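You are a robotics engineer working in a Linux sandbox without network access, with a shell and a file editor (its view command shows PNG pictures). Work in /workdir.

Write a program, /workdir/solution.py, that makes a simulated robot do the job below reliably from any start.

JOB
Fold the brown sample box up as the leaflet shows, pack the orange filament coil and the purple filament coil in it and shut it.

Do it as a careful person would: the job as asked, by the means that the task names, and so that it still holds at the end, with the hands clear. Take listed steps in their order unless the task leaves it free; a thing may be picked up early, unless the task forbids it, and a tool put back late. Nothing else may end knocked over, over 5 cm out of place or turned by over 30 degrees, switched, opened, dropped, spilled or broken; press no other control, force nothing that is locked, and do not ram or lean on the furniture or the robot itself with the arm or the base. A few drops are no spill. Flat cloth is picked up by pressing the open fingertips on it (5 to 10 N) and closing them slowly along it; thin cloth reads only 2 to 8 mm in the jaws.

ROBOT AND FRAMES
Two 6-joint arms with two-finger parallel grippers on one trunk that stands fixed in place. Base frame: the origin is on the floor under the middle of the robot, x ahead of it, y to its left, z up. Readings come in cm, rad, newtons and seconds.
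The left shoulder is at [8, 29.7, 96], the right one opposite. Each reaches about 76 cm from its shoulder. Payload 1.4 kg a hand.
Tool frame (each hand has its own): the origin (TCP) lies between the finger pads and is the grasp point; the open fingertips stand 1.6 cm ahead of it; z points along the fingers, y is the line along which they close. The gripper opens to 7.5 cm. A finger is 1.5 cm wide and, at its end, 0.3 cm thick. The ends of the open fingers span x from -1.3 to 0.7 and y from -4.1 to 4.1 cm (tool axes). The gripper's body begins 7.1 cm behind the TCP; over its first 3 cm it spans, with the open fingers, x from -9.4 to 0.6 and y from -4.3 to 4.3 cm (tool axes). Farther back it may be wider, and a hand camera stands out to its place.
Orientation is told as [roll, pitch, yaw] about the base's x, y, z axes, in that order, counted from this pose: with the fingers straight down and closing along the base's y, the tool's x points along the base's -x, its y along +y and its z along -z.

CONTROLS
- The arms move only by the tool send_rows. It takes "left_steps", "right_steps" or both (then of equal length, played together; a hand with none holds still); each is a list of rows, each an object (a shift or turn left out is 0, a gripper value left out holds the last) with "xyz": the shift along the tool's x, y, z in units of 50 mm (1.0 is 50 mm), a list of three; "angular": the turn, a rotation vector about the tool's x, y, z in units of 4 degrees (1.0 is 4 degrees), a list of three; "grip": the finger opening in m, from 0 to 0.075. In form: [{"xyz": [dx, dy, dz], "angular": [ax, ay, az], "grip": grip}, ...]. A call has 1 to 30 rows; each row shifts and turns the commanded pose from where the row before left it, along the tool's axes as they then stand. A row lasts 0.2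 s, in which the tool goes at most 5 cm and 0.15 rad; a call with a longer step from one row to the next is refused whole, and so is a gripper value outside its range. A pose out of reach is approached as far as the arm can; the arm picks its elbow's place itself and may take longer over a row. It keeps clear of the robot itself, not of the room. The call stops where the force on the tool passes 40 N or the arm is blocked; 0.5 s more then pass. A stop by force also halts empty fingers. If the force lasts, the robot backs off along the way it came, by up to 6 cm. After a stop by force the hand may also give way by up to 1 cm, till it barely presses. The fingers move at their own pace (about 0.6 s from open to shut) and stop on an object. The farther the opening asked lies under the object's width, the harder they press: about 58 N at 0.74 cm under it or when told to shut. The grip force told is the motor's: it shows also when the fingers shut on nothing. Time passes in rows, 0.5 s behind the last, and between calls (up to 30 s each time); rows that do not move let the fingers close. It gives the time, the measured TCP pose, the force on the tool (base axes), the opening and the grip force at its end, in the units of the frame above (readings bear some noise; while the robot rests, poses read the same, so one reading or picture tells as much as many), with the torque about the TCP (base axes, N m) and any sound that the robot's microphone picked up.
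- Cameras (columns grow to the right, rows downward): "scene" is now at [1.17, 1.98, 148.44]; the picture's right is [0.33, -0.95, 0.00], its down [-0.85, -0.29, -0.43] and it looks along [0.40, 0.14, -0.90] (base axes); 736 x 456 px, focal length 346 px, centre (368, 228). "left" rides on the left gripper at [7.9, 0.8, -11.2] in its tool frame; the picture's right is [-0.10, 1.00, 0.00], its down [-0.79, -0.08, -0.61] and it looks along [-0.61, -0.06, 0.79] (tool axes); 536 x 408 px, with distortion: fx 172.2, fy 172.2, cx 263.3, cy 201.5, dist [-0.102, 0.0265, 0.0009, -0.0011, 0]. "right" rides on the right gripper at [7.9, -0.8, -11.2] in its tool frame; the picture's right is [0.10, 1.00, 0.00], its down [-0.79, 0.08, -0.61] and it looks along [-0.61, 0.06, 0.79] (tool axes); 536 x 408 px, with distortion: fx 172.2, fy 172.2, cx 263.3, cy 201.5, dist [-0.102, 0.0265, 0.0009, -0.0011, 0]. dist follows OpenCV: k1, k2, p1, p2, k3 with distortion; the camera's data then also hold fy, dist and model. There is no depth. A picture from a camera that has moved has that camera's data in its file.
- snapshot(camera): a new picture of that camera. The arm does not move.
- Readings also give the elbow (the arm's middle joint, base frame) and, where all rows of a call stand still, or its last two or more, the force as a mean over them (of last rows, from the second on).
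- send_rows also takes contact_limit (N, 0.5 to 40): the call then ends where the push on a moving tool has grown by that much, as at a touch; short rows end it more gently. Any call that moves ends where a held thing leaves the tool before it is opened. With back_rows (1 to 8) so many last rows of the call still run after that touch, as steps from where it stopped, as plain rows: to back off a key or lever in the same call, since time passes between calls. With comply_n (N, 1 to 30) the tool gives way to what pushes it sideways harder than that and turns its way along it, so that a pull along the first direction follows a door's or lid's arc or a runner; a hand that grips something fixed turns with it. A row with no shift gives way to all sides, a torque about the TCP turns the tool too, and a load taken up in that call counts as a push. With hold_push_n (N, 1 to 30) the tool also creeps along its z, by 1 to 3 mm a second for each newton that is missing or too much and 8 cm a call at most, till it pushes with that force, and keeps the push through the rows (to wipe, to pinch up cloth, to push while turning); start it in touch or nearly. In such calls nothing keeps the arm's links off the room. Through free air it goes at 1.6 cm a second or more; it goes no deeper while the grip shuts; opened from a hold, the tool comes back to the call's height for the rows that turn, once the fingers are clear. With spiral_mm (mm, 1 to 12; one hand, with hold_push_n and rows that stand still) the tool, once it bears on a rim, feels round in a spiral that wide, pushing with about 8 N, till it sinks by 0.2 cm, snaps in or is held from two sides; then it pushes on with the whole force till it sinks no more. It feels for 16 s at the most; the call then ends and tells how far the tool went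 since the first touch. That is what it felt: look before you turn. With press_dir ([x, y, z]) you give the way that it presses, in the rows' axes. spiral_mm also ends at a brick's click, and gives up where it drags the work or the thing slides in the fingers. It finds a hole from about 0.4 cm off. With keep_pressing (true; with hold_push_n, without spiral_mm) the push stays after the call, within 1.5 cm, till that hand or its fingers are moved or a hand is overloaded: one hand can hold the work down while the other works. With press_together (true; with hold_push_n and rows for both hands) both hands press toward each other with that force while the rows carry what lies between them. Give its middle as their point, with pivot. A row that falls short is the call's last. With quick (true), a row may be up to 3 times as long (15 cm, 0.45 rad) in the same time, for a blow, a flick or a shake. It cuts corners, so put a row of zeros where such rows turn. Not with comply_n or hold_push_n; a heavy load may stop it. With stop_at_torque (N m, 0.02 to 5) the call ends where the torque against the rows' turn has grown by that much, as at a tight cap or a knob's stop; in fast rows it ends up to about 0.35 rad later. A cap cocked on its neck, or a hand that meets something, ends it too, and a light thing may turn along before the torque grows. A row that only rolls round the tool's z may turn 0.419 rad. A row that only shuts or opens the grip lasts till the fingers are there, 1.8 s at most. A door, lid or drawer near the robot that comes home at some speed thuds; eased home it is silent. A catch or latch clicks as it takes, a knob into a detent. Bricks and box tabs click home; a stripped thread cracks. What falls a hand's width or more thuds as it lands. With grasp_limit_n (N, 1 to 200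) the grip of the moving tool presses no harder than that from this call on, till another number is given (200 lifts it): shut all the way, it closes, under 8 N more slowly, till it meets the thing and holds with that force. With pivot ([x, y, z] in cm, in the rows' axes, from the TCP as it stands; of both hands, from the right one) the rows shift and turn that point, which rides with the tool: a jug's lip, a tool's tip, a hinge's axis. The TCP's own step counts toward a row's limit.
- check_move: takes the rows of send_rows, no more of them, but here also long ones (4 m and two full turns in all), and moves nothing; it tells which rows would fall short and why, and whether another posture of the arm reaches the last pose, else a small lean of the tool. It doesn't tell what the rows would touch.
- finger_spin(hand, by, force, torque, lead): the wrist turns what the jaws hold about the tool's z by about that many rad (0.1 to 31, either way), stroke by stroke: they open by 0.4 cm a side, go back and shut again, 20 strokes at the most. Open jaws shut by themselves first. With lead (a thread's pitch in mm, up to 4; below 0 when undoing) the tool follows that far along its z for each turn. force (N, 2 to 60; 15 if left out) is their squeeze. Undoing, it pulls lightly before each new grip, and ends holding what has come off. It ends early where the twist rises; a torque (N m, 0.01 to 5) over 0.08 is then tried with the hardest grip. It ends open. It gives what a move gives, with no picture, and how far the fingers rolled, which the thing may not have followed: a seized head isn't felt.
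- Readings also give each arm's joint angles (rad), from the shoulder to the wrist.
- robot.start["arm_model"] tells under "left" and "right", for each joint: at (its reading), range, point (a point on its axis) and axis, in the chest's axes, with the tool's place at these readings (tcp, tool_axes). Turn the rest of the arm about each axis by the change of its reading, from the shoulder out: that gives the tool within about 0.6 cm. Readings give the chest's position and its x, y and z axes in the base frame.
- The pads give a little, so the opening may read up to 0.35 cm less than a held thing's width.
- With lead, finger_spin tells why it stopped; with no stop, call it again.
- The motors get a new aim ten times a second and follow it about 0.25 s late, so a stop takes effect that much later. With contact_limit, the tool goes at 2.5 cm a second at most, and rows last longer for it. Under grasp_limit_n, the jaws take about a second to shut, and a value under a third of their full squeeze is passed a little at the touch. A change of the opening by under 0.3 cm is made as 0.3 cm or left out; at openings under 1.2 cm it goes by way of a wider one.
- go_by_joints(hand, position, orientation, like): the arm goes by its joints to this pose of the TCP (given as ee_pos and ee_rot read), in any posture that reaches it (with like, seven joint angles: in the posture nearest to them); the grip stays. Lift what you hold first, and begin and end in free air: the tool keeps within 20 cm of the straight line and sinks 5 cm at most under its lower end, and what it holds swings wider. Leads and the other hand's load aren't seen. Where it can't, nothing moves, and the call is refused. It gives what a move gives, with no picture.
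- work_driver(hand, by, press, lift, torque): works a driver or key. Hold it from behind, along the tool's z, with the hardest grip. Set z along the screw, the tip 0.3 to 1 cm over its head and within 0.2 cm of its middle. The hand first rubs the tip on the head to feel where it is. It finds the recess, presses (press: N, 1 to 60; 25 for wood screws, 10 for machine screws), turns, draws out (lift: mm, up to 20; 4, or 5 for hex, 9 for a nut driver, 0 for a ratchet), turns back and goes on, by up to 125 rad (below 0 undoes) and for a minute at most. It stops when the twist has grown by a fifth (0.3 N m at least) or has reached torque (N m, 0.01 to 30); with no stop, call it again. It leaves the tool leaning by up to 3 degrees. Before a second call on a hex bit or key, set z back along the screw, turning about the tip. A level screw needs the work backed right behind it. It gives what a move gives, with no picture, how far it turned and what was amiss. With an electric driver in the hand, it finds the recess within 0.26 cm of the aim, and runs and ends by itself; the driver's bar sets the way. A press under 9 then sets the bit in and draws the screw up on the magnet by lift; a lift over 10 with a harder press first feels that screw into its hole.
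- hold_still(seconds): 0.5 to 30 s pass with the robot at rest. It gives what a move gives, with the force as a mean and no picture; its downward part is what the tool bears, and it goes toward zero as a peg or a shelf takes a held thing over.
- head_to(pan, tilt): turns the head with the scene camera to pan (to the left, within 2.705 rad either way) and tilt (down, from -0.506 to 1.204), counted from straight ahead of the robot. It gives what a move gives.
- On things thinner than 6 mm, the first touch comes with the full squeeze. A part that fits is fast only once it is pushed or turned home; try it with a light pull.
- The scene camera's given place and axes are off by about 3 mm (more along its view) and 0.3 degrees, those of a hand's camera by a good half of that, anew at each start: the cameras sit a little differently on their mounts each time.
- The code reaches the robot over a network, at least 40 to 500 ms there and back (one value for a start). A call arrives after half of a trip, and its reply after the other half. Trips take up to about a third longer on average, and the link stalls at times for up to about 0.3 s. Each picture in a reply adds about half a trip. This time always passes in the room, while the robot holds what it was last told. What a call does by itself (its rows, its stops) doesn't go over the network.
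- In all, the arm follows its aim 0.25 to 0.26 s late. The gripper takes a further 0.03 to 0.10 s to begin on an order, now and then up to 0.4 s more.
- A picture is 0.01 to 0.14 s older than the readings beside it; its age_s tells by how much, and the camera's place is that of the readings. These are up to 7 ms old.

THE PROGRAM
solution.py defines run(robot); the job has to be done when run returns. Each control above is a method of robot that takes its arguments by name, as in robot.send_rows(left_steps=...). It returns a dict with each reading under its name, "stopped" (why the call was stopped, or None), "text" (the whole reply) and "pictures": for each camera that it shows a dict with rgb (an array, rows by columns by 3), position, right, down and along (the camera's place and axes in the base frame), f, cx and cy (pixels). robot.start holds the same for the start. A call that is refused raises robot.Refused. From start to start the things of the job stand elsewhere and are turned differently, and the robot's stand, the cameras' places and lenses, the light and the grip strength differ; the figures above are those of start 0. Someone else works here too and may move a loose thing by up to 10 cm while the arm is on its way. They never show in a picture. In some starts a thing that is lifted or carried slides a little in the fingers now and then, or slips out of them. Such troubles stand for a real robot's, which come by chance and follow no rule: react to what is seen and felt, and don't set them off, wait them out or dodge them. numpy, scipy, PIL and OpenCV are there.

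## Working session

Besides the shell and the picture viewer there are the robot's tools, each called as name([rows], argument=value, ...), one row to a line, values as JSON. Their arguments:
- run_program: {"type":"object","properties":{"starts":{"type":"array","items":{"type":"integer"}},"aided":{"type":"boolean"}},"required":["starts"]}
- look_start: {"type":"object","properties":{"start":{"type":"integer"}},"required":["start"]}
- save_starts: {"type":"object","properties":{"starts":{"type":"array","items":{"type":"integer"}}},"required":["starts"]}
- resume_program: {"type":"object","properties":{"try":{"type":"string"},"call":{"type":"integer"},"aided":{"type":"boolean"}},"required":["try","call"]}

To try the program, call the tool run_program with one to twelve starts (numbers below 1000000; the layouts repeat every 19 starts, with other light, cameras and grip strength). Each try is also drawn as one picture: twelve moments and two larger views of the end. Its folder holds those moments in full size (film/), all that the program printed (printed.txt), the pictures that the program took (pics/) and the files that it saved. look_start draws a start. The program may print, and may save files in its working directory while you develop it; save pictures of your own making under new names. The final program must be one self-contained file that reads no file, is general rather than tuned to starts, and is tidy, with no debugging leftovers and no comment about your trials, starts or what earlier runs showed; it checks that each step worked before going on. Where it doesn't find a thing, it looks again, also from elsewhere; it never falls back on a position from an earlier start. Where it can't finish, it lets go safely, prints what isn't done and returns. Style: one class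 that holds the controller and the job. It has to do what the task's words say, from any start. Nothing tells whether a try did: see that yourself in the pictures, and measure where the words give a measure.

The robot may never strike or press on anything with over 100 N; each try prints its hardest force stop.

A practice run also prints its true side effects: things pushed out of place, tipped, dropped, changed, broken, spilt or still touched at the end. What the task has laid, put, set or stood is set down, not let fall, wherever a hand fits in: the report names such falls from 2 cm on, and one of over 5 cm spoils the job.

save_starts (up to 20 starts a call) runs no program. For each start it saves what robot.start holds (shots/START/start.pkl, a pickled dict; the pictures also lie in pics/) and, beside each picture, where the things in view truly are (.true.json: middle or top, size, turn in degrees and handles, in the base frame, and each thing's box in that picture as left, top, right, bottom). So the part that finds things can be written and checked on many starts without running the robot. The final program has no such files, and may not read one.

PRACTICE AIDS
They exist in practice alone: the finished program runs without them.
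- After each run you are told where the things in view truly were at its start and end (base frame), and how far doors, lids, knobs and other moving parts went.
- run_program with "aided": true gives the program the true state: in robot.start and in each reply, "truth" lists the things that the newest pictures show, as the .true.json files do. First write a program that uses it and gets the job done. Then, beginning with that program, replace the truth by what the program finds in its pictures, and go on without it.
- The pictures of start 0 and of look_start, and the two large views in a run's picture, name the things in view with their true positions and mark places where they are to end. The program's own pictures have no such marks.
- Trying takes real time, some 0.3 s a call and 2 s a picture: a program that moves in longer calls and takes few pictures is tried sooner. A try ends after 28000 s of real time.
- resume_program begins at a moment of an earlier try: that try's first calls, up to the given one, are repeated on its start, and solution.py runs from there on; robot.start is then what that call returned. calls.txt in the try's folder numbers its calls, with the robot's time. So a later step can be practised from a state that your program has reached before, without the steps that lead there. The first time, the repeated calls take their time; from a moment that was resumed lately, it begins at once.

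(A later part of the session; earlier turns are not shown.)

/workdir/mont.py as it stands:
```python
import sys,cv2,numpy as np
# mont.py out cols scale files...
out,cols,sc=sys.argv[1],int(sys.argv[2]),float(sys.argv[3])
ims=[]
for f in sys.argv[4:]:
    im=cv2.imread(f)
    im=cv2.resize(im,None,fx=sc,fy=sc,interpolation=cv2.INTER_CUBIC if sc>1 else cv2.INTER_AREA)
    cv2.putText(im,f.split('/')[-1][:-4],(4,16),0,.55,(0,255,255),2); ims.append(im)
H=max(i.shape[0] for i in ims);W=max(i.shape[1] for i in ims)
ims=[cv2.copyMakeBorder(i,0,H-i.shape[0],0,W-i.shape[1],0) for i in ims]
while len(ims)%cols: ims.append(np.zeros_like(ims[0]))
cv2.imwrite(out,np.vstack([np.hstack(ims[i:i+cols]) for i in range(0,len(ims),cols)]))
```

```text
truly, parts that move: brown sample box left side turns from 90 (shut) to 0 (open) degrees: -0 at the start, -0 to 144.4 on the way, 90.1 at the end; brown sample box left back ear turns from 90 (shut) to 0 (open) degrees: -0 at the start, -21.5 to 172 on the way, 91.5 at the end; brown sample box left front ear turns from 90 (shut) to 0 (open) degrees: 0 at the start, -21.6 to 150.7 on the way, 89.6 at the end; brown sample box back wall turns from 90 (shut) to 0 (open) degrees: -0.1 at the start, -1.2 to 90.6 on the way, 88.1 at the end; brown sample box front wall turns from 90 (shut) to 0 (open) degrees: 0 at the start, -1.9 to 90.7 on the way, 89.5 at the end; brown sample box wall top turns from 90 (shut) to 0 (open) degrees: -0 at the start, -0.6 to 90.4 on the way, 87.4 at the end; brown sample box left lid wing turns from 90 (shut) to 0 (open) degrees: -0 at the start, -0 to 167.3 on the way, 96.6 at the end; brown sample box inner wall turns from 90 (shut) to 0 (open) degrees: -0 at the start, -0 to 126.6 on the way, 91.9 at the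 end

start 1093: the program ran to its end; ended at 792 s after 397 calls; force stops 0; side effects: none; picture: runs/080_start1093/film.png
truly, at the start (base frame, cm): brown sample box middle [49.6, 18.7, 74.1], turned -15.0 degrees; orange filament coil middle [48.8, -14.6, 74.8], turned 166.0 degrees; brown sample box inside top [49.6, 18.9, 74.3], turned -15.0 degrees; purple filament coil middle [68.4, -9.7, 74.8], turned -39.0 degrees; brown sample box left side middle [39.4, 21.5, 74.1], turned to -0.0 degrees (shut 90.0, open 0.0); brown sample box left front ear middle [36.6, 11.1, 74.1], turned to -0.0 degrees (shut 90.0, open 0.0); brown sample box left back ear middle [42.2, 31.9, 74.1], turned to 0.0 degrees (shut 90.0, open 0.0); brown sample box front wall middle [46.7, 8.0, 74.1], turned to -0.0 degrees (shut 90.0, open 0.0); brown sample box back wall middle [52.4, 29.4, 74.1], turned to -0.0 degrees (shut 90.0, open 0.0); brown sample box wall top middle [45.8, 4.9, 74.1], turned to -0.0 degrees (shut 90.0, open 0.0); brown sample box left lid wing middle [46.2, 42.4, 74.1], turned to 0.0 degrees (shut 90.0, open 0.0); brown sample box inner wall middle [45.0, 1.8, 74.1], turned to -0.0 degrees (shut 90.0, open 0.0); brown sample box lid middle [55.2, 39.6, 74.1], turned to 0.0 degrees (shut 90.0, open 0.0); brown sample box right side middle [59.8, 16.0, 74.1], turned to -0.0 degrees (shut 90.0, open 0.0); brown sample box right front ear middle [57.0, 5.6, 74.1], turned to -0.0 degrees (shut 90.0, open 0.0); brown sample box right back ear middle [62.5, 26.4, 74.1], turned to 0.0 degrees (shut 90.0, open 0.0)
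truly, at the end (base frame, cm): brown sample box middle [39.0, 5.7, 74.1], turned -1.0 degrees; orange filament coil middle [39.0, 5.9, 75.1], turned 139.0 degrees; brown sample box inside top [39.0, 5.9, 74.3], turned -1.0 degrees; purple filament coil middle [38.8, 6.2, 76.8], turned -47.0 degrees; brown sample box left back ear middle [34.4, 13.4, 77.1], turned to 93.3 degrees (shut 90.0, open 0.0); brown sample box back wall middle [39.1, 14.0, 77.1], turned to 88.3 degrees (shut 90.0, open 0.0); brown sample box right back ear middle [43.8, 13.3, 77.0], turned to 93.9 degrees (shut 90.0, open 0.0); brown sample box wall top middle [38.8, -2.1, 80.0], turned to 88.3 degrees (shut 90.0, open 0.0); brown sample box front wall middle [38.8, -2.5, 77.1], turned to 89.5 degrees (shut 90.0, open 0.0); brown sample box left lid wing middle [31.9, 6.2, 77.4], turned to 92.6 degrees (shut 90.0, open 0.0); brown sample box inner wall middle [38.9, -1.8, 77.1], turned to 91.0 degrees (shut 90.0, open 0.0); brown sample box lid middle [39.0, 6.4, 79.7], turned to 93.7 degrees (shut 90.0, open 0.0); brown sample box left side middle [31.3, 5.8, 77.1], turned to 89.8 degrees (shut 90.0, open 0.0); brown sample box lid flap middle [38.9, -1.3, 77.0], turned to 86.2 degrees (shut 90.0, open 0.0)
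truly, parts that move: brown sample box left side turns from 90 (shut) to 0 (open) degrees: -0 at the start, -0 to 142.2 on the way, 89.8 at the end; brown sample box left front ear turns from 90 (shut) to 0 (open) degrees: -0 at the start, -15.7 to 150.5 on the way, 89.6 at the end; brown sample box left back ear turns from 90 (shut) to 0 (open) degrees: 0 at the start, -15.6 to 172 on the way, 93.3 at the end; brown sample box front wall turns from 90 (shut) to 0 (open) degrees: -0 at the start, -1.2 to 90.5 on the way, 89.5 at the end; brown sample box back wall turns from 90 (shut) to 0 (open) degrees: -0 at the start, -1.3 to 90.6 on the way, 88.3 at the end; brown sample box wall top turns from 90 (shut) to 0 (open) degrees: -0 at the start, -0.4 to 92.5 on the way, 88.3 at the end; brown sample box left lid wing turns from 90 (shut) to 0 (open) degrees: 0 at the start, 0 to 162.3 on the way, 92.6 at the end; brown sample box inner wall turns from 90 (shut) to 0 (open) degrees: -0 at the start, -0 to 133 on the way, 91 at the end

start 1094: the program ran to its end; ended at 895 s after 371 calls; force stops 0; side effects: none; picture: runs/080_start1094/film.png
truly, at the start (base frame, cm): brown sample box middle [38.1, 7.4, 74.1], turned 23.0 degrees; orange filament coil middle [26.9, -19.3, 74.8], turned 63.0 degrees; brown sample box inside top [38.0, 7.5, 74.3], turned 23.0 degrees; purple filament coil middle [54.0, -21.3, 74.8], turned -39.0 degrees; brown sample box left side middle [28.4, 3.3, 74.1], turned to -0.0 degrees (shut 90.0, open 0.0); brown sample box left back ear middle [24.2, 13.2, 74.1], turned to 0.0 degrees (shut 90.0, open 0.0); brown sample box back wall middle [33.8, 17.6, 74.1], turned to -0.0 degrees (shut 90.0, open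 0.0); brown sample box left front ear middle [32.5, -6.6, 74.1], turned to -0.0 degrees (shut 90.0, open 0.0); brown sample box front wall middle [42.4, -2.8, 74.1], turned to -0.0 degrees (shut 90.0, open 0.0); brown sample box left lid wing middle [20.9, 24.0, 74.1], turned to 0.0 degrees (shut 90.0, open 0.0); brown sample box wall top middle [43.6, -5.8, 74.1], turned to -0.0 degrees (shut 90.0, open 0.0); brown sample box lid middle [29.8, 27.3, 74.1], turned to 0.0 degrees (shut 90.0, open 0.0); brown sample box right side middle [47.9, 11.5, 74.1], turned to -0.0 degrees (shut 90.0, open 0.0); brown sample box right back ear middle [43.7, 21.4, 74.1], turned to 0.0 degrees (shut 90.0, open 0.0); brown sample box inner wall middle [44.8, -8.8, 74.1], turned to -0.0 degrees (shut 90.0, open 0.0); brown sample box right front ear middle [52.0, 1.5, 74.1], turned to -0.0 degrees (shut 90.0, open 0.0)
truly, at the end (base frame, cm): brown sample box middle [38.3, 6.7, 74.1], turned -1.0 degrees; orange filament coil middle [38.8, 6.9, 75.1], turned 25.0 degrees; brown sample box inside top [38.3, 6.9, 74.3], turned -1.0 degrees; purple filament coil middle [38.2, 7.4, 76.8], turned -55.0 degrees; third computer middle [16.5, 76.0, 82.6], turned 150.0 degrees; brown sample box left back ear middle [33.7, 14.3, 77.0], turned to 95.1 degrees (shut 90.0, open 0.0); brown sample box back wall middle [38.4, 14.9, 77.1], turned to 88.5 degrees (shut 90.0, open 0.0); brown sample box right back ear middle [43.2, 14.2, 77.1], turned to 93.9 degrees (shut 90.0, open 0.0); brown sample box left lid wing middle [31.4, 7.2, 77.4], turned to 97.2 degrees (shut 90.0, open 0.0); brown sample box lid middle [38.3, 7.3, 79.7], turned to 93.6 degrees (shut 90.0, open 0.0); brown sample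 box left side middle [30.6, 6.8, 77.1], turned to 90.1 degrees (shut 90.0, open 0.0); brown sample box wall top middle [38.1, -1.2, 80.0], turned to 87.5 degrees (shut 90.0, open 0.0); brown sample box front wall middle [38.1, -1.5, 77.1], turned to 89.5 degrees (shut 90.0, open 0.0); brown sample box inner wall middle [38.1, -0.8, 77.1], turned to 91.8 degrees (shut 90.0, open 0.0); brown sample box lid flap middle [38.1, -0.4, 77.0], turned to 86.3 degrees (shut 90.0, open 0.0)
truly, parts that move: brown sample box left side turns from 90 (shut) to 0 (open) degrees: -0 at the start, -0 to 143.9 on the way, 90.1 at the end; brown sample box left back ear turns from 90 (shut) to 0 (open) degrees: 0 at the start, -20.4 to 172 on the way, 95.1 at the end; brown sample box back wall turns from 90 (shut) to 0 (open) degrees: -0 at the start, -1.5 to 90.7 on the way, 88.5 at the end; brown sample box left front ear turns from 90 (shut) to 0 (open) degrees: -0 at the start, -20.4 to 149.8 on the way, 89.6 at the end; brown sample box front wall turns from 90 (shut) to 0 (open) degrees: -0 at the start, -0.7 to 91.8 on the way, 89.5 at the end; brown sample box left lid wing turns from 90 (shut) to 0 (open) degrees: 0 at the start, 0 to 170.3 on the way, 97.2 at the end; brown sample box wall top turns from 90 (shut) to 0 (open) degrees: -0 at the start, -0.9 to 91 on the way, 87.5 at the end; brown sample box lid turns from 90 (shut) to 0 (open) degrees: 0 at the start, -11.4 to 93.6 on the way, 93.6 at the end

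start 1095: the program ran to its end; ended at 824 s after 379 calls; force stops 2, the hardest at 40 N; side effects: none; picture: runs/080_start1095/film.png
truly, at the start (base frame, cm): brown sample box middle [36.4, 14.1, 74.2], turned -5.0 degrees; orange filament coil middle [32.3, -21.4, 74.8], turned 78.0 degrees; brown sample box inside top [36.4, 14.3, 74.3], turned -5.0 degrees; purple filament coil middle [61.8, -16.2, 74.8], turned -154.0 degrees; brown sample box back wall middle [37.3, 25.2, 74.2], turned to -0.1 degrees (shut 90.0, open 0.0); brown sample box left side middle [25.9, 15.0, 74.2], turned to -0.0 degrees (shut 90.0, open 0.0); brown sample box right side middle [46.9, 13.3, 74.2], turned to -0.0 degrees (shut 90.0, open 0.0); brown sample box left back ear middle [26.8, 25.7, 74.2], turned to -0.0 degrees (shut 90.0, open 0.0); brown sample box right back ear middle [47.8, 24.0, 74.2], turned to -0.0 degrees (shut 90.0, open 0.0); brown sample box front wall middle [35.5, 3.1, 74.2], turned to 0.0 degrees (shut 90.0, open 0.0); brown sample box left front ear middle [25.0, 4.3, 74.2], turned to 0.0 degrees (shut 90.0, open 0.0); brown sample box wall top middle [35.2, -0.1, 74.2], turned to -0.0 degrees (shut 90.0, open 0.0); brown sample box right front ear middle [46.0, 2.5, 74.2], turned to 0.0 degrees (shut 90.0, open 0.0); brown sample box lid middle [38.2, 35.7, 74.2], turned to 0.0 degrees (shut 90.0, open 0.0); brown sample box inner wall middle [35.0, -3.3, 74.2], turned to -0.0 degrees (shut 90.0, open 0.0); brown sample box left lid wing middle [28.8, 36.8, 74.2], turned to -0.0 degrees (shut 90.0, open 0.0)
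truly, at the end (base frame, cm): brown sample box middle [38.4, 6.1, 74.1], turned 1.0 degrees; orange filament coil middle [38.3, 6.2, 75.1], turned 58.0 degrees; brown sample box inside top [38.4, 6.2, 74.3], turned 1.0 degrees; purple filament coil middle [38.0, 6.5, 76.8], turned -166.0 degrees; brown sample box left back ear middle [33.6, 13.5, 77.0], turned to 95.9 degrees (shut 90.0, open 0.0); brown sample box back wall middle [38.3, 14.3, 77.1], turned to 88.6 degrees (shut 90.0, open 0.0); brown sample box right back ear middle [43.0, 13.7, 77.1], turned to 94.8 degrees (shut 90.0, open 0.0); brown sample box wall top middle [38.4, -1.8, 80.0], turned to 88.4 degrees (shut 90.0, open 0.0); brown sample box front wall middle [38.4, -2.1, 77.1], turned to 89.5 degrees (shut 90.0, open 0.0); brown sample box left lid wing middle [31.4, 6.4, 77.4], turned to 95.6 degrees (shut 90.0, open 0.0); brown sample box lid middle [38.4, 6.7, 79.7], turned to 93.6 degrees (shut 90.0, open 0.0); brown sample box left side middle [30.7, 6.0, 77.1], turned to 90.1 degrees (shut 90.0, open 0.0); brown sample box inner wall middle [38.4, -1.4, 77.1], turned to 90.9 degrees (shut 90.0, open 0.0); brown sample box lid flap middle [38.4, -1.0, 76.9], turned to 86.3 degrees (shut 90.0, open 0.0)
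truly, parts that move: brown sample box back wall turns from 90 (shut) to 0 (open) degrees: -0.1 at the start, -1.2 to 90.7 on the way, 88.6 at the end; brown sample box left side turns from 90 (shut) to 0 (open) degrees: -0 at the start, -0 to 143.5 on the way, 90.1 at the end; brown sample box right side turns from 90 (shut) to 0 (open) degrees: -0 at the start, -0 to 139.9 on the way, 89.8 at the end; brown sample box left back ear turns from 90 (shut) to 0 (open) degrees: -0 at the start, -19.1 to 172 on the way, 95.9 at the end; brown sample box right back ear turns from 90 (shut) to 0 (open) degrees: -0 at the start, -10.4 to 172 on the way, 94.8 at the end; brown sample box front wall turns from 90 (shut) to 0 (open) degrees: 0 at the start, -1.2 to 90.5 on the way, 89.5 at the end; brown sample box left front ear turns from 90 (shut) to 0 (open) degrees: 0 at the start, -19.2 to 150.4 on the way, 89.6 at the end; brown sample box wall top turns from 90 (shut) to 0 (open) degrees: -0 at the start, -0.6 to 92.6 on the way, 88.4 at the end

start 1096: the program ran to its end; ended at 934 s after 457 calls; force stops 1, the hardest at 40 N; side effects: none; picture: runs/080_start1096/film.png
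truly, at the start (base frame, cm): brown sample box middle [51.3, 15.1, 74.1], turned 33.0 degrees; orange filament coil middle [48.6, -16.8, 74.8], turned -157.0 degrees; brown sample box inside top [51.2, 15.3, 74.3], turned 33.0 degrees; purple filament coil middle [65.6, -14.6, 74.8], turned -63.0 degrees; brown sample box left back ear middle [36.6, 18.4, 74.1], turned to 0.0 degrees (shut 90.0, open 0.0); brown sample box left lid wing middle [31.5, 28.4, 74.1], turned to 0.0 degrees (shut 90.0, open 0.0); brown sample box left side middle [42.4, 9.4, 74.1], turned to -0.0 degrees (shut 90.0, open 0.0); brown sample box back wall middle [45.3, 24.4, 74.1], turned to -0.0 degrees (shut 90.0, open 0.0); brown sample box lid middle [39.6, 33.3, 74.1], turned to -0.0 degrees (shut 90.0, open 0.0); brown sample box left front ear middle [48.3, 0.4, 74.1], turned to -0.0 degrees (shut 90.0, open 0.0); brown sample box right back ear middle [54.3, 29.9, 74.1], turned to 0.0 degrees (shut 90.0, open 0.0); brown sample box lid flap middle [34.1, 41.7, 74.1], turned to 0.0 degrees (shut 90.0, open 0.0); brown sample box right lid wing middle [47.3, 38.7, 74.1], turned to 0.0 degrees (shut 90.0, open 0.0); brown sample box right side middle [60.2, 20.9, 74.1], turned to -0.0 degrees (shut 90.0, open 0.0); brown sample box front wall middle [57.3, 5.8, 74.1], turned to -0.0 degrees (shut 90.0, open 0.0); brown sample box wall top middle [59.1, 3.1, 74.1], turned to -0.0 degrees (shut 90.0, open 0.0)
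truly, at the end (base frame, cm): brown sample box middle [44.1, 5.6, 74.1], turned 2.0 degrees; orange filament coil middle [43.6, 6.1, 75.1], turned 177.0 degrees; brown sample box inside top [44.1, 5.7, 74.3], turned 2.0 degrees; purple filament coil middle [43.8, 6.2, 76.8], turned -75.0 degrees; third computer middle [31.5, 81.0, 82.6], turned 150.0 degrees; brown sample box left back ear middle [39.1, 13.1, 77.1], turned to 93.0 degrees (shut 90.0, open 0.0); brown sample box back wall middle [43.8, 13.8, 77.1], turned to 88.2 degrees (shut 90.0, open 0.0); brown sample box right back ear middle [48.5, 13.4, 77.0], turned to 93.0 degrees (shut 90.0, open 0.0); brown sample box wall top middle [44.3, -2.3, 80.0], turned to 86.3 degrees (shut 90.0, open 0.0); brown sample box left lid wing middle [37.2, 5.8, 77.4], turned to 100.3 degrees (shut 90.0, open 0.0); brown sample box left side middle [36.4, 5.4, 77.1], turned to 89.8 degrees (shut 90.0, open 0.0)
truly, parts that move: brown sample box left back ear turns from 90 (shut) to 0 (open) degrees: 0 at the start, -17.7 to 172 on the way, 93 at the end; brown sample box left lid wing turns from 90 (shut) to 0 (open) degrees: 0 at the start, 0 to 172 on the way, 100.3 at the end; brown sample box left side turns from 90 (shut) to 0 (open) degrees: -0 at the start, -0.1 to 143 on the way, 89.8 at the end; brown sample box back wall turns from 90 (shut) to 0 (open) degrees: -0 at the start, -1.1 to 90.7 on the way, 88.2 at the end; brown sample box lid turns from 90 (shut) to 0 (open) degrees: -0 at the start, -1 to 94 on the way, 94 at the end; brown sample box left front ear turns from 90 (shut) to 0 (open) degrees: -0 at the start, -17.7 to 151 on the way, 89.6 at the end; brown sample box right back ear turns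 from 90 (shut) to 0 (open) degrees: 0 at the start, -11.4 to 172 on the way, 93 at the end; brown sample box lid flap turns from 90 (shut) to 0 (open) degrees: 0 at the start, 0 to 124.5 on the way, 85.9 at the end

start 1097: the program ran to its end; ended at 890 s after 387 calls; force stops 0; side effects: none; picture: runs/080_start1097/film.png
truly, at the start (base frame, cm): brown sample box middle [48.1, 17.4, 74.2], turned 25.0 degrees; orange filament coil middle [48.1, -13.4, 74.8], turned -54.0 degrees; brown sample box inside top [48.0, 17.6, 74.3], turned 25.0 degrees; purple filament coil middle [65.2, -22.1, 74.8], turned 128.0 degrees; brown sample box left back ear middle [34.0, 22.8, 74.2], turned to -0.0 degrees (shut 90.0, open 0.0); brown sample box left side middle [38.5, 13.0, 74.2], turned to -0.0 degrees (shut 90.0, open 0.0); brown sample box left lid wing middle [30.4, 33.5, 74.2], turned to -0.0 degrees (shut 90.0, open 0.0); brown sample box back wall middle [43.5, 27.5, 74.2], turned to -0.1 degrees (shut 90.0, open 0.0); brown sample box left front ear middle [43.0, 3.2, 74.2], turned to 0.0 degrees (shut 90.0, open 0.0); brown sample box lid middle [39.1, 37.1, 74.2], turned to 0.0 degrees (shut 90.0, open 0.0); brown sample box front wall middle [52.7, 7.4, 74.2], turned to 0.0 degrees (shut 90.0, open 0.0); brown sample box right back ear middle [53.2, 31.6, 74.2], turned to -0.0 degrees (shut 90.0, open 0.0); brown sample box wall top middle [54.1, 4.4, 74.2], turned to -0.0 degrees (shut 90.0, open 0.0); brown sample box right side middle [57.7, 21.8, 74.2], turned to -0.0 degrees (shut 90.0, open 0.0); brown sample box lid flap middle [34.9, 46.2, 74.1], turned to -0.0 degrees (shut 90.0, open 0.0); brown sample box right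 lid wing middle [47.5, 41.3, 74.2], turned to -0.0 degrees (shut 90.0, open 0.0)
truly, at the end (base frame, cm): brown sample box middle [39.5, 5.5, 74.1], turned -3.0 degrees; orange filament coil middle [39.3, 5.8, 75.1], turned -78.0 degrees; brown sample box inside top [39.5, 5.7, 74.3], turned -3.0 degrees; purple filament coil middle [39.7, 5.9, 76.8], turned 123.0 degrees; third computer middle [31.5, 76.0, 82.6], turned 150.0 degrees; brown sample box left back ear middle [35.1, 13.1, 77.1], turned to 98.2 degrees (shut 90.0, open 0.0); brown sample box back wall middle [39.8, 13.7, 77.1], turned to 88.8 degrees (shut 90.0, open 0.0); brown sample box right back ear middle [44.5, 12.8, 77.0], turned to 96.5 degrees (shut 90.0, open 0.0); brown sample box wall top middle [39.1, -2.4, 80.0], turned to 85.7 degrees (shut 90.0, open 0.0); brown sample box front wall middle [39.1, -2.7, 77.1], turned to 89.5 degrees (shut 90.0, open 0.0); brown sample box left lid wing middle [32.5, 6.2, 77.4], turned to 94.2 degrees (shut 90.0, open 0.0); brown sample box inner wall middle [39.1, -2.0, 77.1], turned to 93.6 degrees (shut 90.0, open 0.0); brown sample box left side middle [31.8, 5.8, 77.1], turned to 90.0 degrees (shut 90.0, open 0.0); brown sample box lid flap middle [39.1, -1.6, 76.9], turned to 86.6 degrees (shut 90.0, open 0.0); brown sample box lid middle [39.5, 6.1, 79.7], turned to 93.4 degrees (shut 90.0, open 0.0)
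truly, parts that move: brown sample box left back ear turns from 90 (shut) to 0 (open) degrees: -0 at the start, -11.3 to 172 on the way, 98.2 at the end; brown sample box left side turns from 90 (shut) to 0 (open) degrees: -0 at the start, -0 to 140.3 on the way, 90 at the end; brown sample box left lid wing turns from 90 (shut) to 0 (open) degrees: -0 at the start, -0 to 163.2 on the way, 94.2 at the end; brown sample box back wall turns from 90 (shut) to 0 (open) degrees: -0.1 at the start, -1.2 to 90.7 on the way, 88.8 at the end; brown sample box left front ear turns from 90 (shut) to 0 (open) degrees: 0 at the start, -11.4 to 150.4 on the way, 89.6 at the end; brown sample box lid turns from 90 (shut) to 0 (open) degrees: 0 at the start, -9.4 to 93.4 on the way, 93.4 at the end; brown sample box front wall turns from 90 (shut) to 0 (open) degrees: 0 at the start, -0.5 to 90.6 on the way, 89.5 at the end; brown sample box right back ear turns from 90 (shut) to 0 (open) degrees: -0 at the start, -9.7 to 172.1 on the way, 96.5 at the end

start 1098: the program ran to its end; ended at 917 s after 406 calls; force stops 1, the hardest at 40 N; side effects: none; picture: runs/080_start1098/film.png
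truly, at the start (base frame, cm): brown sample box middle [54.2, 13.9, 74.1], turned 19.0 degrees; orange filament coil middle [42.6, -17.0, 74.8], turned 22.0 degrees; brown sample box inside top [54.1, 14.1, 74.3], turned 19.0 degrees; purple filament coil middle [60.1, -14.9, 74.8], turned 67.0 degrees; brown sample box lid flap middle [44.1, 44.0, 74.1], turned to 0.0 degrees (shut 90.0, open 0.0); brown sample box left front ear middle [47.6, 0.4, 74.1], turned to -0.0 degrees (shut 90.0, open 0.0); third computer middle [31.5, 81.0, 82.6], turned 150.0 degrees; brown sample box left lid wing middle [38.2, 31.8, 74.1], turned to 0.0 degrees (shut 90.0, open 0.0); brown sample box lid middle [47.3, 34.4, 74.1], turned to 0.0 degrees (shut 90.0, open 0.0); brown sample box left side middle [44.2, 10.6, 74.1], turned to -0.0 degrees (shut 90.0, open 0.0); brown sample box right lid wing middle [56.2, 37.8, 74.1], turned to 0.0 degrees (shut 90.0, open 0.0); brown sample box inner wall middle [59.8, -2.7, 74.1], turned to -0.0 degrees (shut 90.0, open 0.0); brown sample box wall top middle [58.7, 0.4, 74.1], turned to -0.0 degrees (shut 90.0, open 0.0); brown sample box front wall middle [57.7, 3.4, 74.1], turned to -0.0 degrees (shut 90.0, open 0.0); brown sample box left back ear middle [40.8, 20.8, 74.1], turned to 0.0 degrees (shut 90.0, open 0.0); brown sample box back wall middle [50.7, 24.4, 74.1], turned to -0.0 degrees (shut 90.0, open 0.0)
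truly, at the end (base frame, cm): brown sample box middle [44.2, 5.3, 74.1], turned -1.0 degrees; orange filament coil middle [43.9, 5.4, 75.1], turned -7.0 degrees; brown sample box inside top [44.2, 5.5, 74.3], turned -1.0 degrees; purple filament coil middle [44.0, 5.4, 76.8], turned 49.0 degrees; third computer middle [31.5, 81.0, 82.6], turned 150.0 degrees; brown sample box left back ear middle [39.6, 12.8, 77.0], turned to 98.5 degrees (shut 90.0, open 0.0); brown sample box back wall middle [44.4, 13.6, 77.1], turned to 88.9 degrees (shut 90.0, open 0.0); brown sample box wall top middle [44.0, -2.5, 80.0], turned to 87.3 degrees (shut 90.0, open 0.0); brown sample box right back ear middle [49.1, 12.6, 77.0], turned to 99.8 degrees (shut 90.0, open 0.0); brown sample box front wall middle [44.0, -2.8, 77.1], turned to 89.5 degrees (shut 90.0, open 0.0)
truly, parts that move: brown sample box lid flap turns from 90 (shut) to 0 (open) degrees: 0 at the start, 0 to 128 on the way, 86.5 at the end; brown sample box left front ear turns from 90 (shut) to 0 (open) degrees: -0 at the start, -14.9 to 150.7 on the way, 89.6 at the end; brown sample box left lid wing turns from 90 (shut) to 0 (open) degrees: 0 at the start, 0 to 172 on the way, 99.2 at the end; brown sample box lid turns from 90 (shut) to 0 (open) degrees: 0 at the start, -1.3 to 93.5 on the way, 93.5 at the end; brown sample box left side turns from 90 (shut) to 0 (open) degrees: -0 at the start, -0 to 142 on the way, 90 at the end; brown sample box right lid wing turns from 90 (shut) to 0 (open) degrees: 0 at the start, 0 to 172 on the way, 98.6 at the end; brown sample box inner wall turns from 90 (shut) to 0 (open) degrees: -0 at the start, -0 to 125.1 on the way, 92 at the end; brown sample box wall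 top turns from 90 (shut) to 0 (open) degrees: -0 at the start, -0.8 to 90.7 on the way, 87.3 at the end

start 1099: the program ran to its end; ended at 855 s after 390 calls; force stops 1, the hardest at 40 N; side effects: none; picture: runs/080_start1099/film.png
truly, at the start (base frame, cm): brown sample box middle [38.9, 18.0, 74.1], turned 15.0 degrees; orange filament coil middle [33.9, -20.5, 74.8], turned -92.0 degrees; brown sample box inside top [38.9, 18.2, 74.3], turned 15.0 degrees; purple filament coil middle [50.0, -16.6, 74.8], turned 62.0 degrees; brown sample box back wall middle [36.1, 28.7, 74.1], turned to -0.0 degrees (shut 90.0, open 0.0); brown sample box left side middle [28.7, 15.3, 74.1], turned to -0.0 degrees (shut 90.0, open 0.0); brown sample box left back ear middle [26.0, 25.7, 74.1], turned to 0.0 degrees (shut 90.0, open 0.0); brown sample box right side middle [49.1, 20.7, 74.1], turned to -0.0 degrees (shut 90.0, open 0.0); brown sample box right back ear middle [46.4, 31.1, 74.1], turned to 0.0 degrees (shut 90.0, open 0.0); brown sample box front wall middle [41.8, 7.3, 74.1], turned to -0.0 degrees (shut 90.0, open 0.0); brown sample box left front ear middle [31.5, 4.9, 74.1], turned to -0.0 degrees (shut 90.0, open 0.0); brown sample box lid middle [33.4, 38.9, 74.1], turned to -0.0 degrees (shut 90.0, open 0.0); brown sample box left lid wing middle [24.2, 36.9, 74.1], turned to 0.0 degrees (shut 90.0, open 0.0); brown sample box wall top middle [42.6, 4.2, 74.1], turned to -0.0 degrees (shut 90.0, open 0.0); brown sample box right front ear middle [51.9, 10.3, 74.1], turned to -0.0 degrees (shut 90.0, open 0.0); brown sample box right lid wing middle [42.5, 41.7, 74.1], turned to 0.0 degrees (shut 90.0, open 0.0)
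truly, at the end (base frame, cm): brown sample box middle [38.7, 5.7, 74.1], turned 1.0 degrees; orange filament coil middle [38.7, 5.9, 75.1], turned -111.0 degrees; brown sample box inside top [38.7, 5.9, 74.3], turned 1.0 degrees; third computer middle [21.5, 81.0, 82.6], turned 150.0 degrees; brown sample box left back ear middle [33.9, 13.2, 77.1], turned to 94.5 degrees (shut 90.0, open 0.0); brown sample box back wall middle [38.6, 14.0, 77.1], turned to 88.4 degrees (shut 90.0, open 0.0); brown sample box right back ear middle [43.3, 13.4, 77.1], turned to 94.6 degrees (shut 90.0, open 0.0); brown sample box wall top middle [38.9, -2.1, 80.0], turned to 86.9 degrees (shut 90.0, open 0.0); brown sample box front wall middle [38.9, -2.4, 77.1], turned to 89.5 degrees (shut 90.0, open 0.0); brown sample box inner wall middle [38.9, -1.7, 77.1], turned to 92.4 degrees (shut 90.0, open 0.0); brown sample box left lid wing middle [31.7, 6.0, 77.4], turned to 94.6 degrees (shut 90.0, open 0.0); brown sample box lid flap middle [38.9, -1.3, 77.0], turned to 86.4 degrees (shut 90.0, open 0.0); brown sample box lid middle [38.7, 6.4, 79.7], turned to 93.5 degrees (shut 90.0, open 0.0); brown sample box left side middle [31.1, 5.6, 77.1], turned to 89.8 degrees (shut 90.0, open 0.0)
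truly, parts that move: brown sample box back wall turns from 90 (shut) to 0 (open) degrees: -0 at the start, -1.2 to 90.6 on the way, 88.4 at the end; brown sample box left side turns from 90 (shut) to 0 (open) degrees: -0 at the start, -0 to 143.2 on the way, 89.8 at the end; brown sample box left back ear turns from 90 (shut) to 0 (open) degrees: 0 at the start, -18.4 to 172.1 on the way, 94.5 at the end; brown sample box right side turns from 90 (shut) to 0 (open) degrees: -0 at the start, -0 to 140 on the way, 89.8 at the end; brown sample box right back ear turns from 90 (shut) to 0 (open) degrees: 0 at the start, -10.7 to 172 on the way, 94.6 at the end; brown sample box front wall turns from 90 (shut) to 0 (open) degrees: -0 at the start, -2.2 to 90.5 on the way, 89.5 at the end; brown sample box left front ear turns from 90 (shut) to 0 (open) degrees: -0 at the start, -18.5 to 150.2 on the way, 89.6 at the end; brown sample box lid turns from 90 (shut) to 0 (open) degrees: -0 at the start, -7.2 to 93.5 on the way, 93.5 at the end

start 1100: the program ran to its end; ended at 842 s after 403 calls; force stops 0; side effects: none; picture: runs/080_start1100/film.png
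truly, at the start (base frame, cm): brown sample box middle [46.0, 9.5, 74.1], turned 3.0 degrees; orange filament coil middle [40.9, -21.3, 74.8], turned -96.0 degrees; brown sample box inside top [46.0, 9.7, 74.3], turned 3.0 degrees; purple filament coil middle [67.4, -19.3, 74.8], turned 56.0 degrees; brown sample box lid flap middle [44.2, 41.2, 74.1], turned to 0.0 degrees (shut 90.0, open 0.0); third computer middle [26.5, 76.0, 82.6], turned 150.0 degrees; brown sample box left lid wing middle [35.3, 30.9, 74.1], turned to 0.0 degrees (shut 90.0, open 0.0); brown sample box lid middle [44.8, 31.1, 74.1], turned to 0.0 degrees (shut 90.0, open 0.0); brown sample box right lid wing middle [54.2, 32.0, 74.1], turned to 0.0 degrees (shut 90.0, open 0.0); brown sample box left back ear middle [34.9, 19.6, 74.1], turned to 0.0 degrees (shut 90.0, open 0.0); brown sample box back wall middle [45.4, 20.6, 74.1], turned to -0.0 degrees (shut 90.0, open 0.0); brown sample box right back ear middle [55.9, 20.9, 74.1], turned to 0.0 degrees (shut 90.0, open 0.0)
truly, at the end (base frame, cm): brown sample box middle [38.4, 5.9, 74.1], turned 1.0 degrees; orange filament coil middle [37.9, 5.9, 75.1], turned -106.0 degrees; brown sample box inside top [38.4, 6.0, 74.3], turned 1.0 degrees; purple filament coil middle [37.8, 6.5, 76.8], turned 74.0 degrees; third computer middle [26.5, 76.0, 82.6], turned 150.0 degrees; brown sample box left back ear middle [33.5, 13.6, 77.1], turned to 90.7 degrees (shut 90.0, open 0.0); brown sample box back wall middle [38.2, 14.1, 77.1], turned to 88.2 degrees (shut 90.0, open 0.0); brown sample box right back ear middle [43.0, 13.6, 77.1], turned to 92.9 degrees (shut 90.0, open 0.0); brown sample box wall top middle [38.5, -2.0, 80.0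], turned to 87.5 degrees (shut 90.0, open 0.0); brown sample box front wall middle [38.5, -2.3, 77.1], turned to 89.5 degrees (shut 90.0, open 0.0); brown sample box left lid wing middle [31.3, 6.2, 77.4], turned to 94.8 degrees (shut 90.0, open 0.0); brown sample box lid middle [38.4, 6.5, 79.7], turned to 93.8 degrees (shut 90.0, open 0.0); brown sample box left side middle [30.7, 5.8, 77.1], turned to 89.6 degrees (shut 90.0, open 0.0); brown sample box inner wall middle [38.5, -1.6, 77.1], turned to 91.8 degrees (shut 90.0, open 0.0); brown sample box lid flap middle [38.5, -1.2, 77.0], turned to 86.1 degrees (shut 90.0, open 0.0)
truly, parts that move: brown sample box lid flap turns from 90 (shut) to 0 (open) degrees: 0 at the start, 0 to 126.7 on the way, 86.1 at the end; brown sample box left lid wing turns from 90 (shut) to 0 (open) degrees: 0 at the start, 0 to 165.3 on the way, 94.8 at the end; brown sample box lid turns from 90 (shut) to 0 (open) degrees: 0 at the start, -8.9 to 93.8 on the way, 93.8 at the end; brown sample box right lid wing turns from 90 (shut) to 0 (open) degrees: 0 at the start, 0 to 170.1 on the way, 96.1 at the end; brown sample box left back ear turns from 90 (shut) to 0 (open) degrees: 0 at the start, -18.1 to 172 on the way, 90.7 at the end; brown sample box back wall turns from 90 (shut) to 0 (open) degrees: -0 at the start, -1.5 to 90.6 on the way, 88.2 at the end; brown sample box right back ear turns from 90 (shut) to 0 (open) degrees: 0 at the start, -11.1 to 172 on the way, 92.9 at the end; brown sample box inner wall turns from 90 (shut) to 0 (open) degrees: -0 at the start, -0 to 131.2 on the way, 91.8 at the end

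start 1101: the program ran to its end; ended at 811 s after 382 calls; force stops 3, the hardest at 40 N; side effects: none; picture: runs/080_start1101/film.png
truly, at the start (base frame, cm): brown sample box middle [40.6, 9.7, 74.1], turned 4.0 degrees; orange filament coil middle [24.6, -18.2, 74.8], turned -127.0 degrees; brown sample box inside top [40.6, 9.9, 74.3], turned 4.0 degrees; purple filament coil middle [56.6, -15.0, 74.8], turned 155.0 degrees; brown sample box left side middle [30.1, 8.9, 74.1], turned to -0.0 degrees (shut 90.0, open 0.0); brown sample box left back ear middle [29.3, 19.6, 74.1], turned to 0.0 degrees (shut 90.0, open 0.0); brown sample box back wall middle [39.8, 20.8, 74.1], turned to -0.0 degrees (shut 90.0, open 0.0); brown sample box left front ear middle [31.0, -1.8, 74.1], turned to -0.0 degrees (shut 90.0, open 0.0); brown sample box front wall middle [41.5, -1.3, 74.1], turned to -0.0 degrees (shut 90.0, open 0.0); brown sample box left lid wing middle [29.5, 30.9, 74.1], turned to 0.0 degrees (shut 90.0, open 0.0); brown sample box wall top middle [41.7, -4.5, 74.1], turned to -0.0 degrees (shut 90.0, open 0.0); brown sample box right side middle [51.2, 10.5, 74.1], turned to -0.0 degrees (shut 90.0, open 0.0); brown sample box lid middle [38.9, 31.3, 74.1], turned to 0.0 degrees (shut 90.0, open 0.0); brown sample box right back ear middle [50.3, 21.3, 74.1], turned to 0.0 degrees (shut 90.0, open 0.0); brown sample box inner wall middle [42.0, -7.7, 74.1], turned to -0.0 degrees (shut 90.0, open 0.0); brown sample box right front ear middle [52.0, -0.2, 74.1], turned to -0.0 degrees (shut 90.0, open 0.0)
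truly, at the end (base frame, cm): brown sample box middle [38.4, 4.9, 74.1], turned -2.0 degrees; orange filament coil middle [39.3, 4.9, 75.1], turned -171.0 degrees; brown sample box inside top [38.4, 5.1, 74.3], turned -2.0 degrees; purple filament coil middle [38.0, 5.5, 76.8], turned 134.0 degrees; brown sample box left back ear middle [33.9, 12.7, 77.1], turned to 93.9 degrees (shut 90.0, open 0.0); brown sample box back wall middle [38.6, 13.1, 77.1], turned to 88.4 degrees (shut 90.0, open 0.0); leaflet middle [61.8, 34.1, 87.3], turned -86.0 degrees; third computer middle [11.5, 81.0, 82.6], turned 150.0 degrees; brown sample box right back ear middle [43.3, 12.4, 77.1], turned to 94.0 degrees (shut 90.0, open 0.0); brown sample box wall top middle [38.2, -2.9, 80.0], turned to 86.6 degrees (shut 90.0, open 0.0); brown sample box front wall middle [38.2, -3.3, 77.1], turned to 89.5 degrees (shut 90.0, open 0.0); brown sample box inner wall middle [38.2, -2.6, 77.1], turned to 92.7 degrees (shut 90.0, open 0.0); brown sample box lid flap middle [38.2, -2.1, 76.9], turned to 86.2 degrees (shut 90.0, open 0.0); brown sample box left lid wing middle [31.4, 5.5, 77.4], turned to 94.9 degrees (shut 90.0, open 0.0); brown sample box left side middle [30.7, 5.1, 77.1], turned to 89.9 degrees (shut 90.0, open 0.0); brown sample box lid middle [38.4, 5.6, 79.7], turned to 93.7 degrees (shut 90.0, open 0.0)
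truly, parts that move: brown sample box left side turns from 90 (shut) to 0 (open) degrees: -0 at the start, -0 to 142.3 on the way, 89.9 at the end; brown sample box left back ear turns from 90 (shut) to 0 (open) degrees: 0 at the start, -16.1 to 172 on the way, 93.9 at the end; brown sample box back wall turns from 90 (shut) to 0 (open) degrees: -0 at the start, -1.5 to 90.6 on the way, 88.4 at the end; brown sample box left front ear turns from 90 (shut) to 0 (open) degrees: -0 at the start, -16.1 to 151 on the way, 89.6 at the end; brown sample box front wall turns from 90 (shut) to 0 (open) degrees: -0 at the start, -0.5 to 91.4 on the way, 89.5 at the end; brown sample box left lid wing turns from 90 (shut) to 0 (open) degrees: 0 at the start, 0 to 165.3 on the way, 94.9 at the end; brown sample box wall top turns from 90 (shut) to 0 (open) degrees: -0 at the start, -0.9 to 90.5 on the way, 86.6 at the end; brown sample box right side turns from 90 (shut) to 0 (open) degrees: -0 at the start, -0 to 141.4 on the way, 89.8 at the end
```

```bash
cd /workdir; for r in runs/080*; do echo $r $(wc -c < $r/printed.txt); done; ls runs/080_start1092 runs/080_start1092/film; ls runs/080_start1092/pics | tail -12; ls runs/080_start1099/pics | tail -12
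```

```text
runs/080_start1090 0
runs/080_start1091 0
runs/080_start1092 0
runs/080_start1093 0
runs/080_start1094 0
runs/080_start1095 0
runs/080_start1096 0
runs/080_start1097 0
runs/080_start1098 0
runs/080_start1099 0
runs/080_start1100 0
runs/080_start1101 0
runs/080_start1092:
calls.txt
film
film.png
pics
printed.txt
solution.py

runs/080_start1092/film:
00_0s.png
01_37s.png
02_74s.png
03_100s.png
04_157s.png
05_250s.png
06_377s.png
07_496s.png
08_613s.png
09_717s.png
10_886s.png
11_1013s.png
460_right.json
460_right.png
465_right.json
465_right.png
467_right.json
467_right.png
477_right.json
477_right.png
485_right.json
485_right.png
494_right.json
494_right.png
405_right.json
405_right.png
410_right.json
410_right.png
412_right.json
412_right.png
422_right.json
422_right.png
430_right.json
430_right.png
439_right.json
439_right.png
```

View /workdir/runs/080_start1092/film.png

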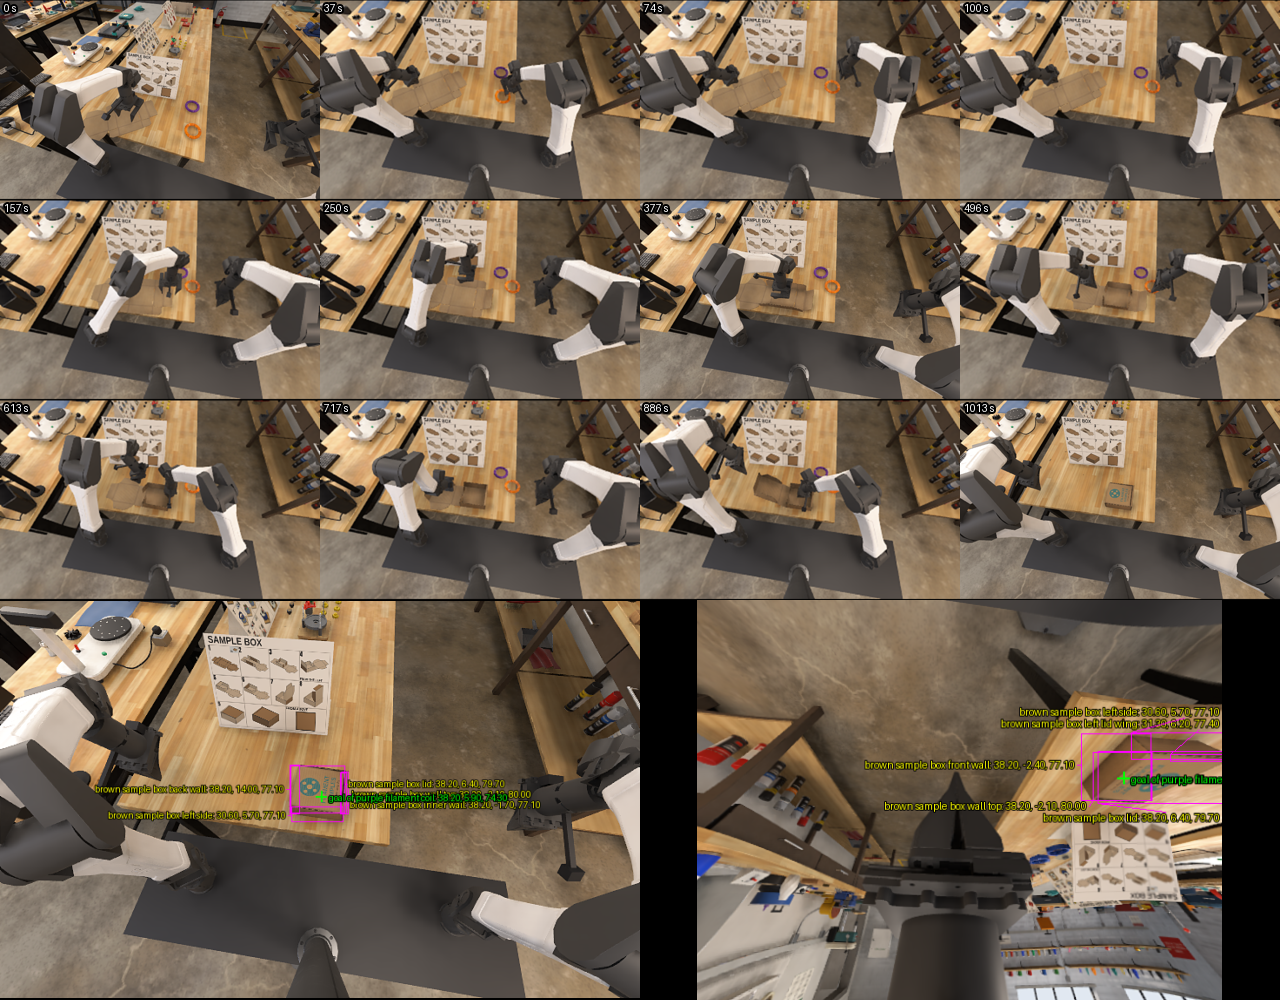

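```bash
cd /workdir && python3 mont.py m.png 3 0.8 runs/080_start1092/pics/477_right.png runs/080_start1092/pics/485_right.png runs/080_start1092/pics/494_right.png runs/080_start1099/pics/422_right.png runs/080_start1099/pics/430_right.png runs/080_start1099/pics/439_right.png >/dev/null; python3 mont.py m.png 3 0.8 runs/080_start1092/pics/460_right.png runs/080_start1092/pics/465_right.png runs/080_start1092/pics/494_right.png runs/080_start1099/pics/405_right.png runs/080_start1099/pics/410_right.png runs/080_start1099/pics/439_right.png
```

```text
(no output)
```

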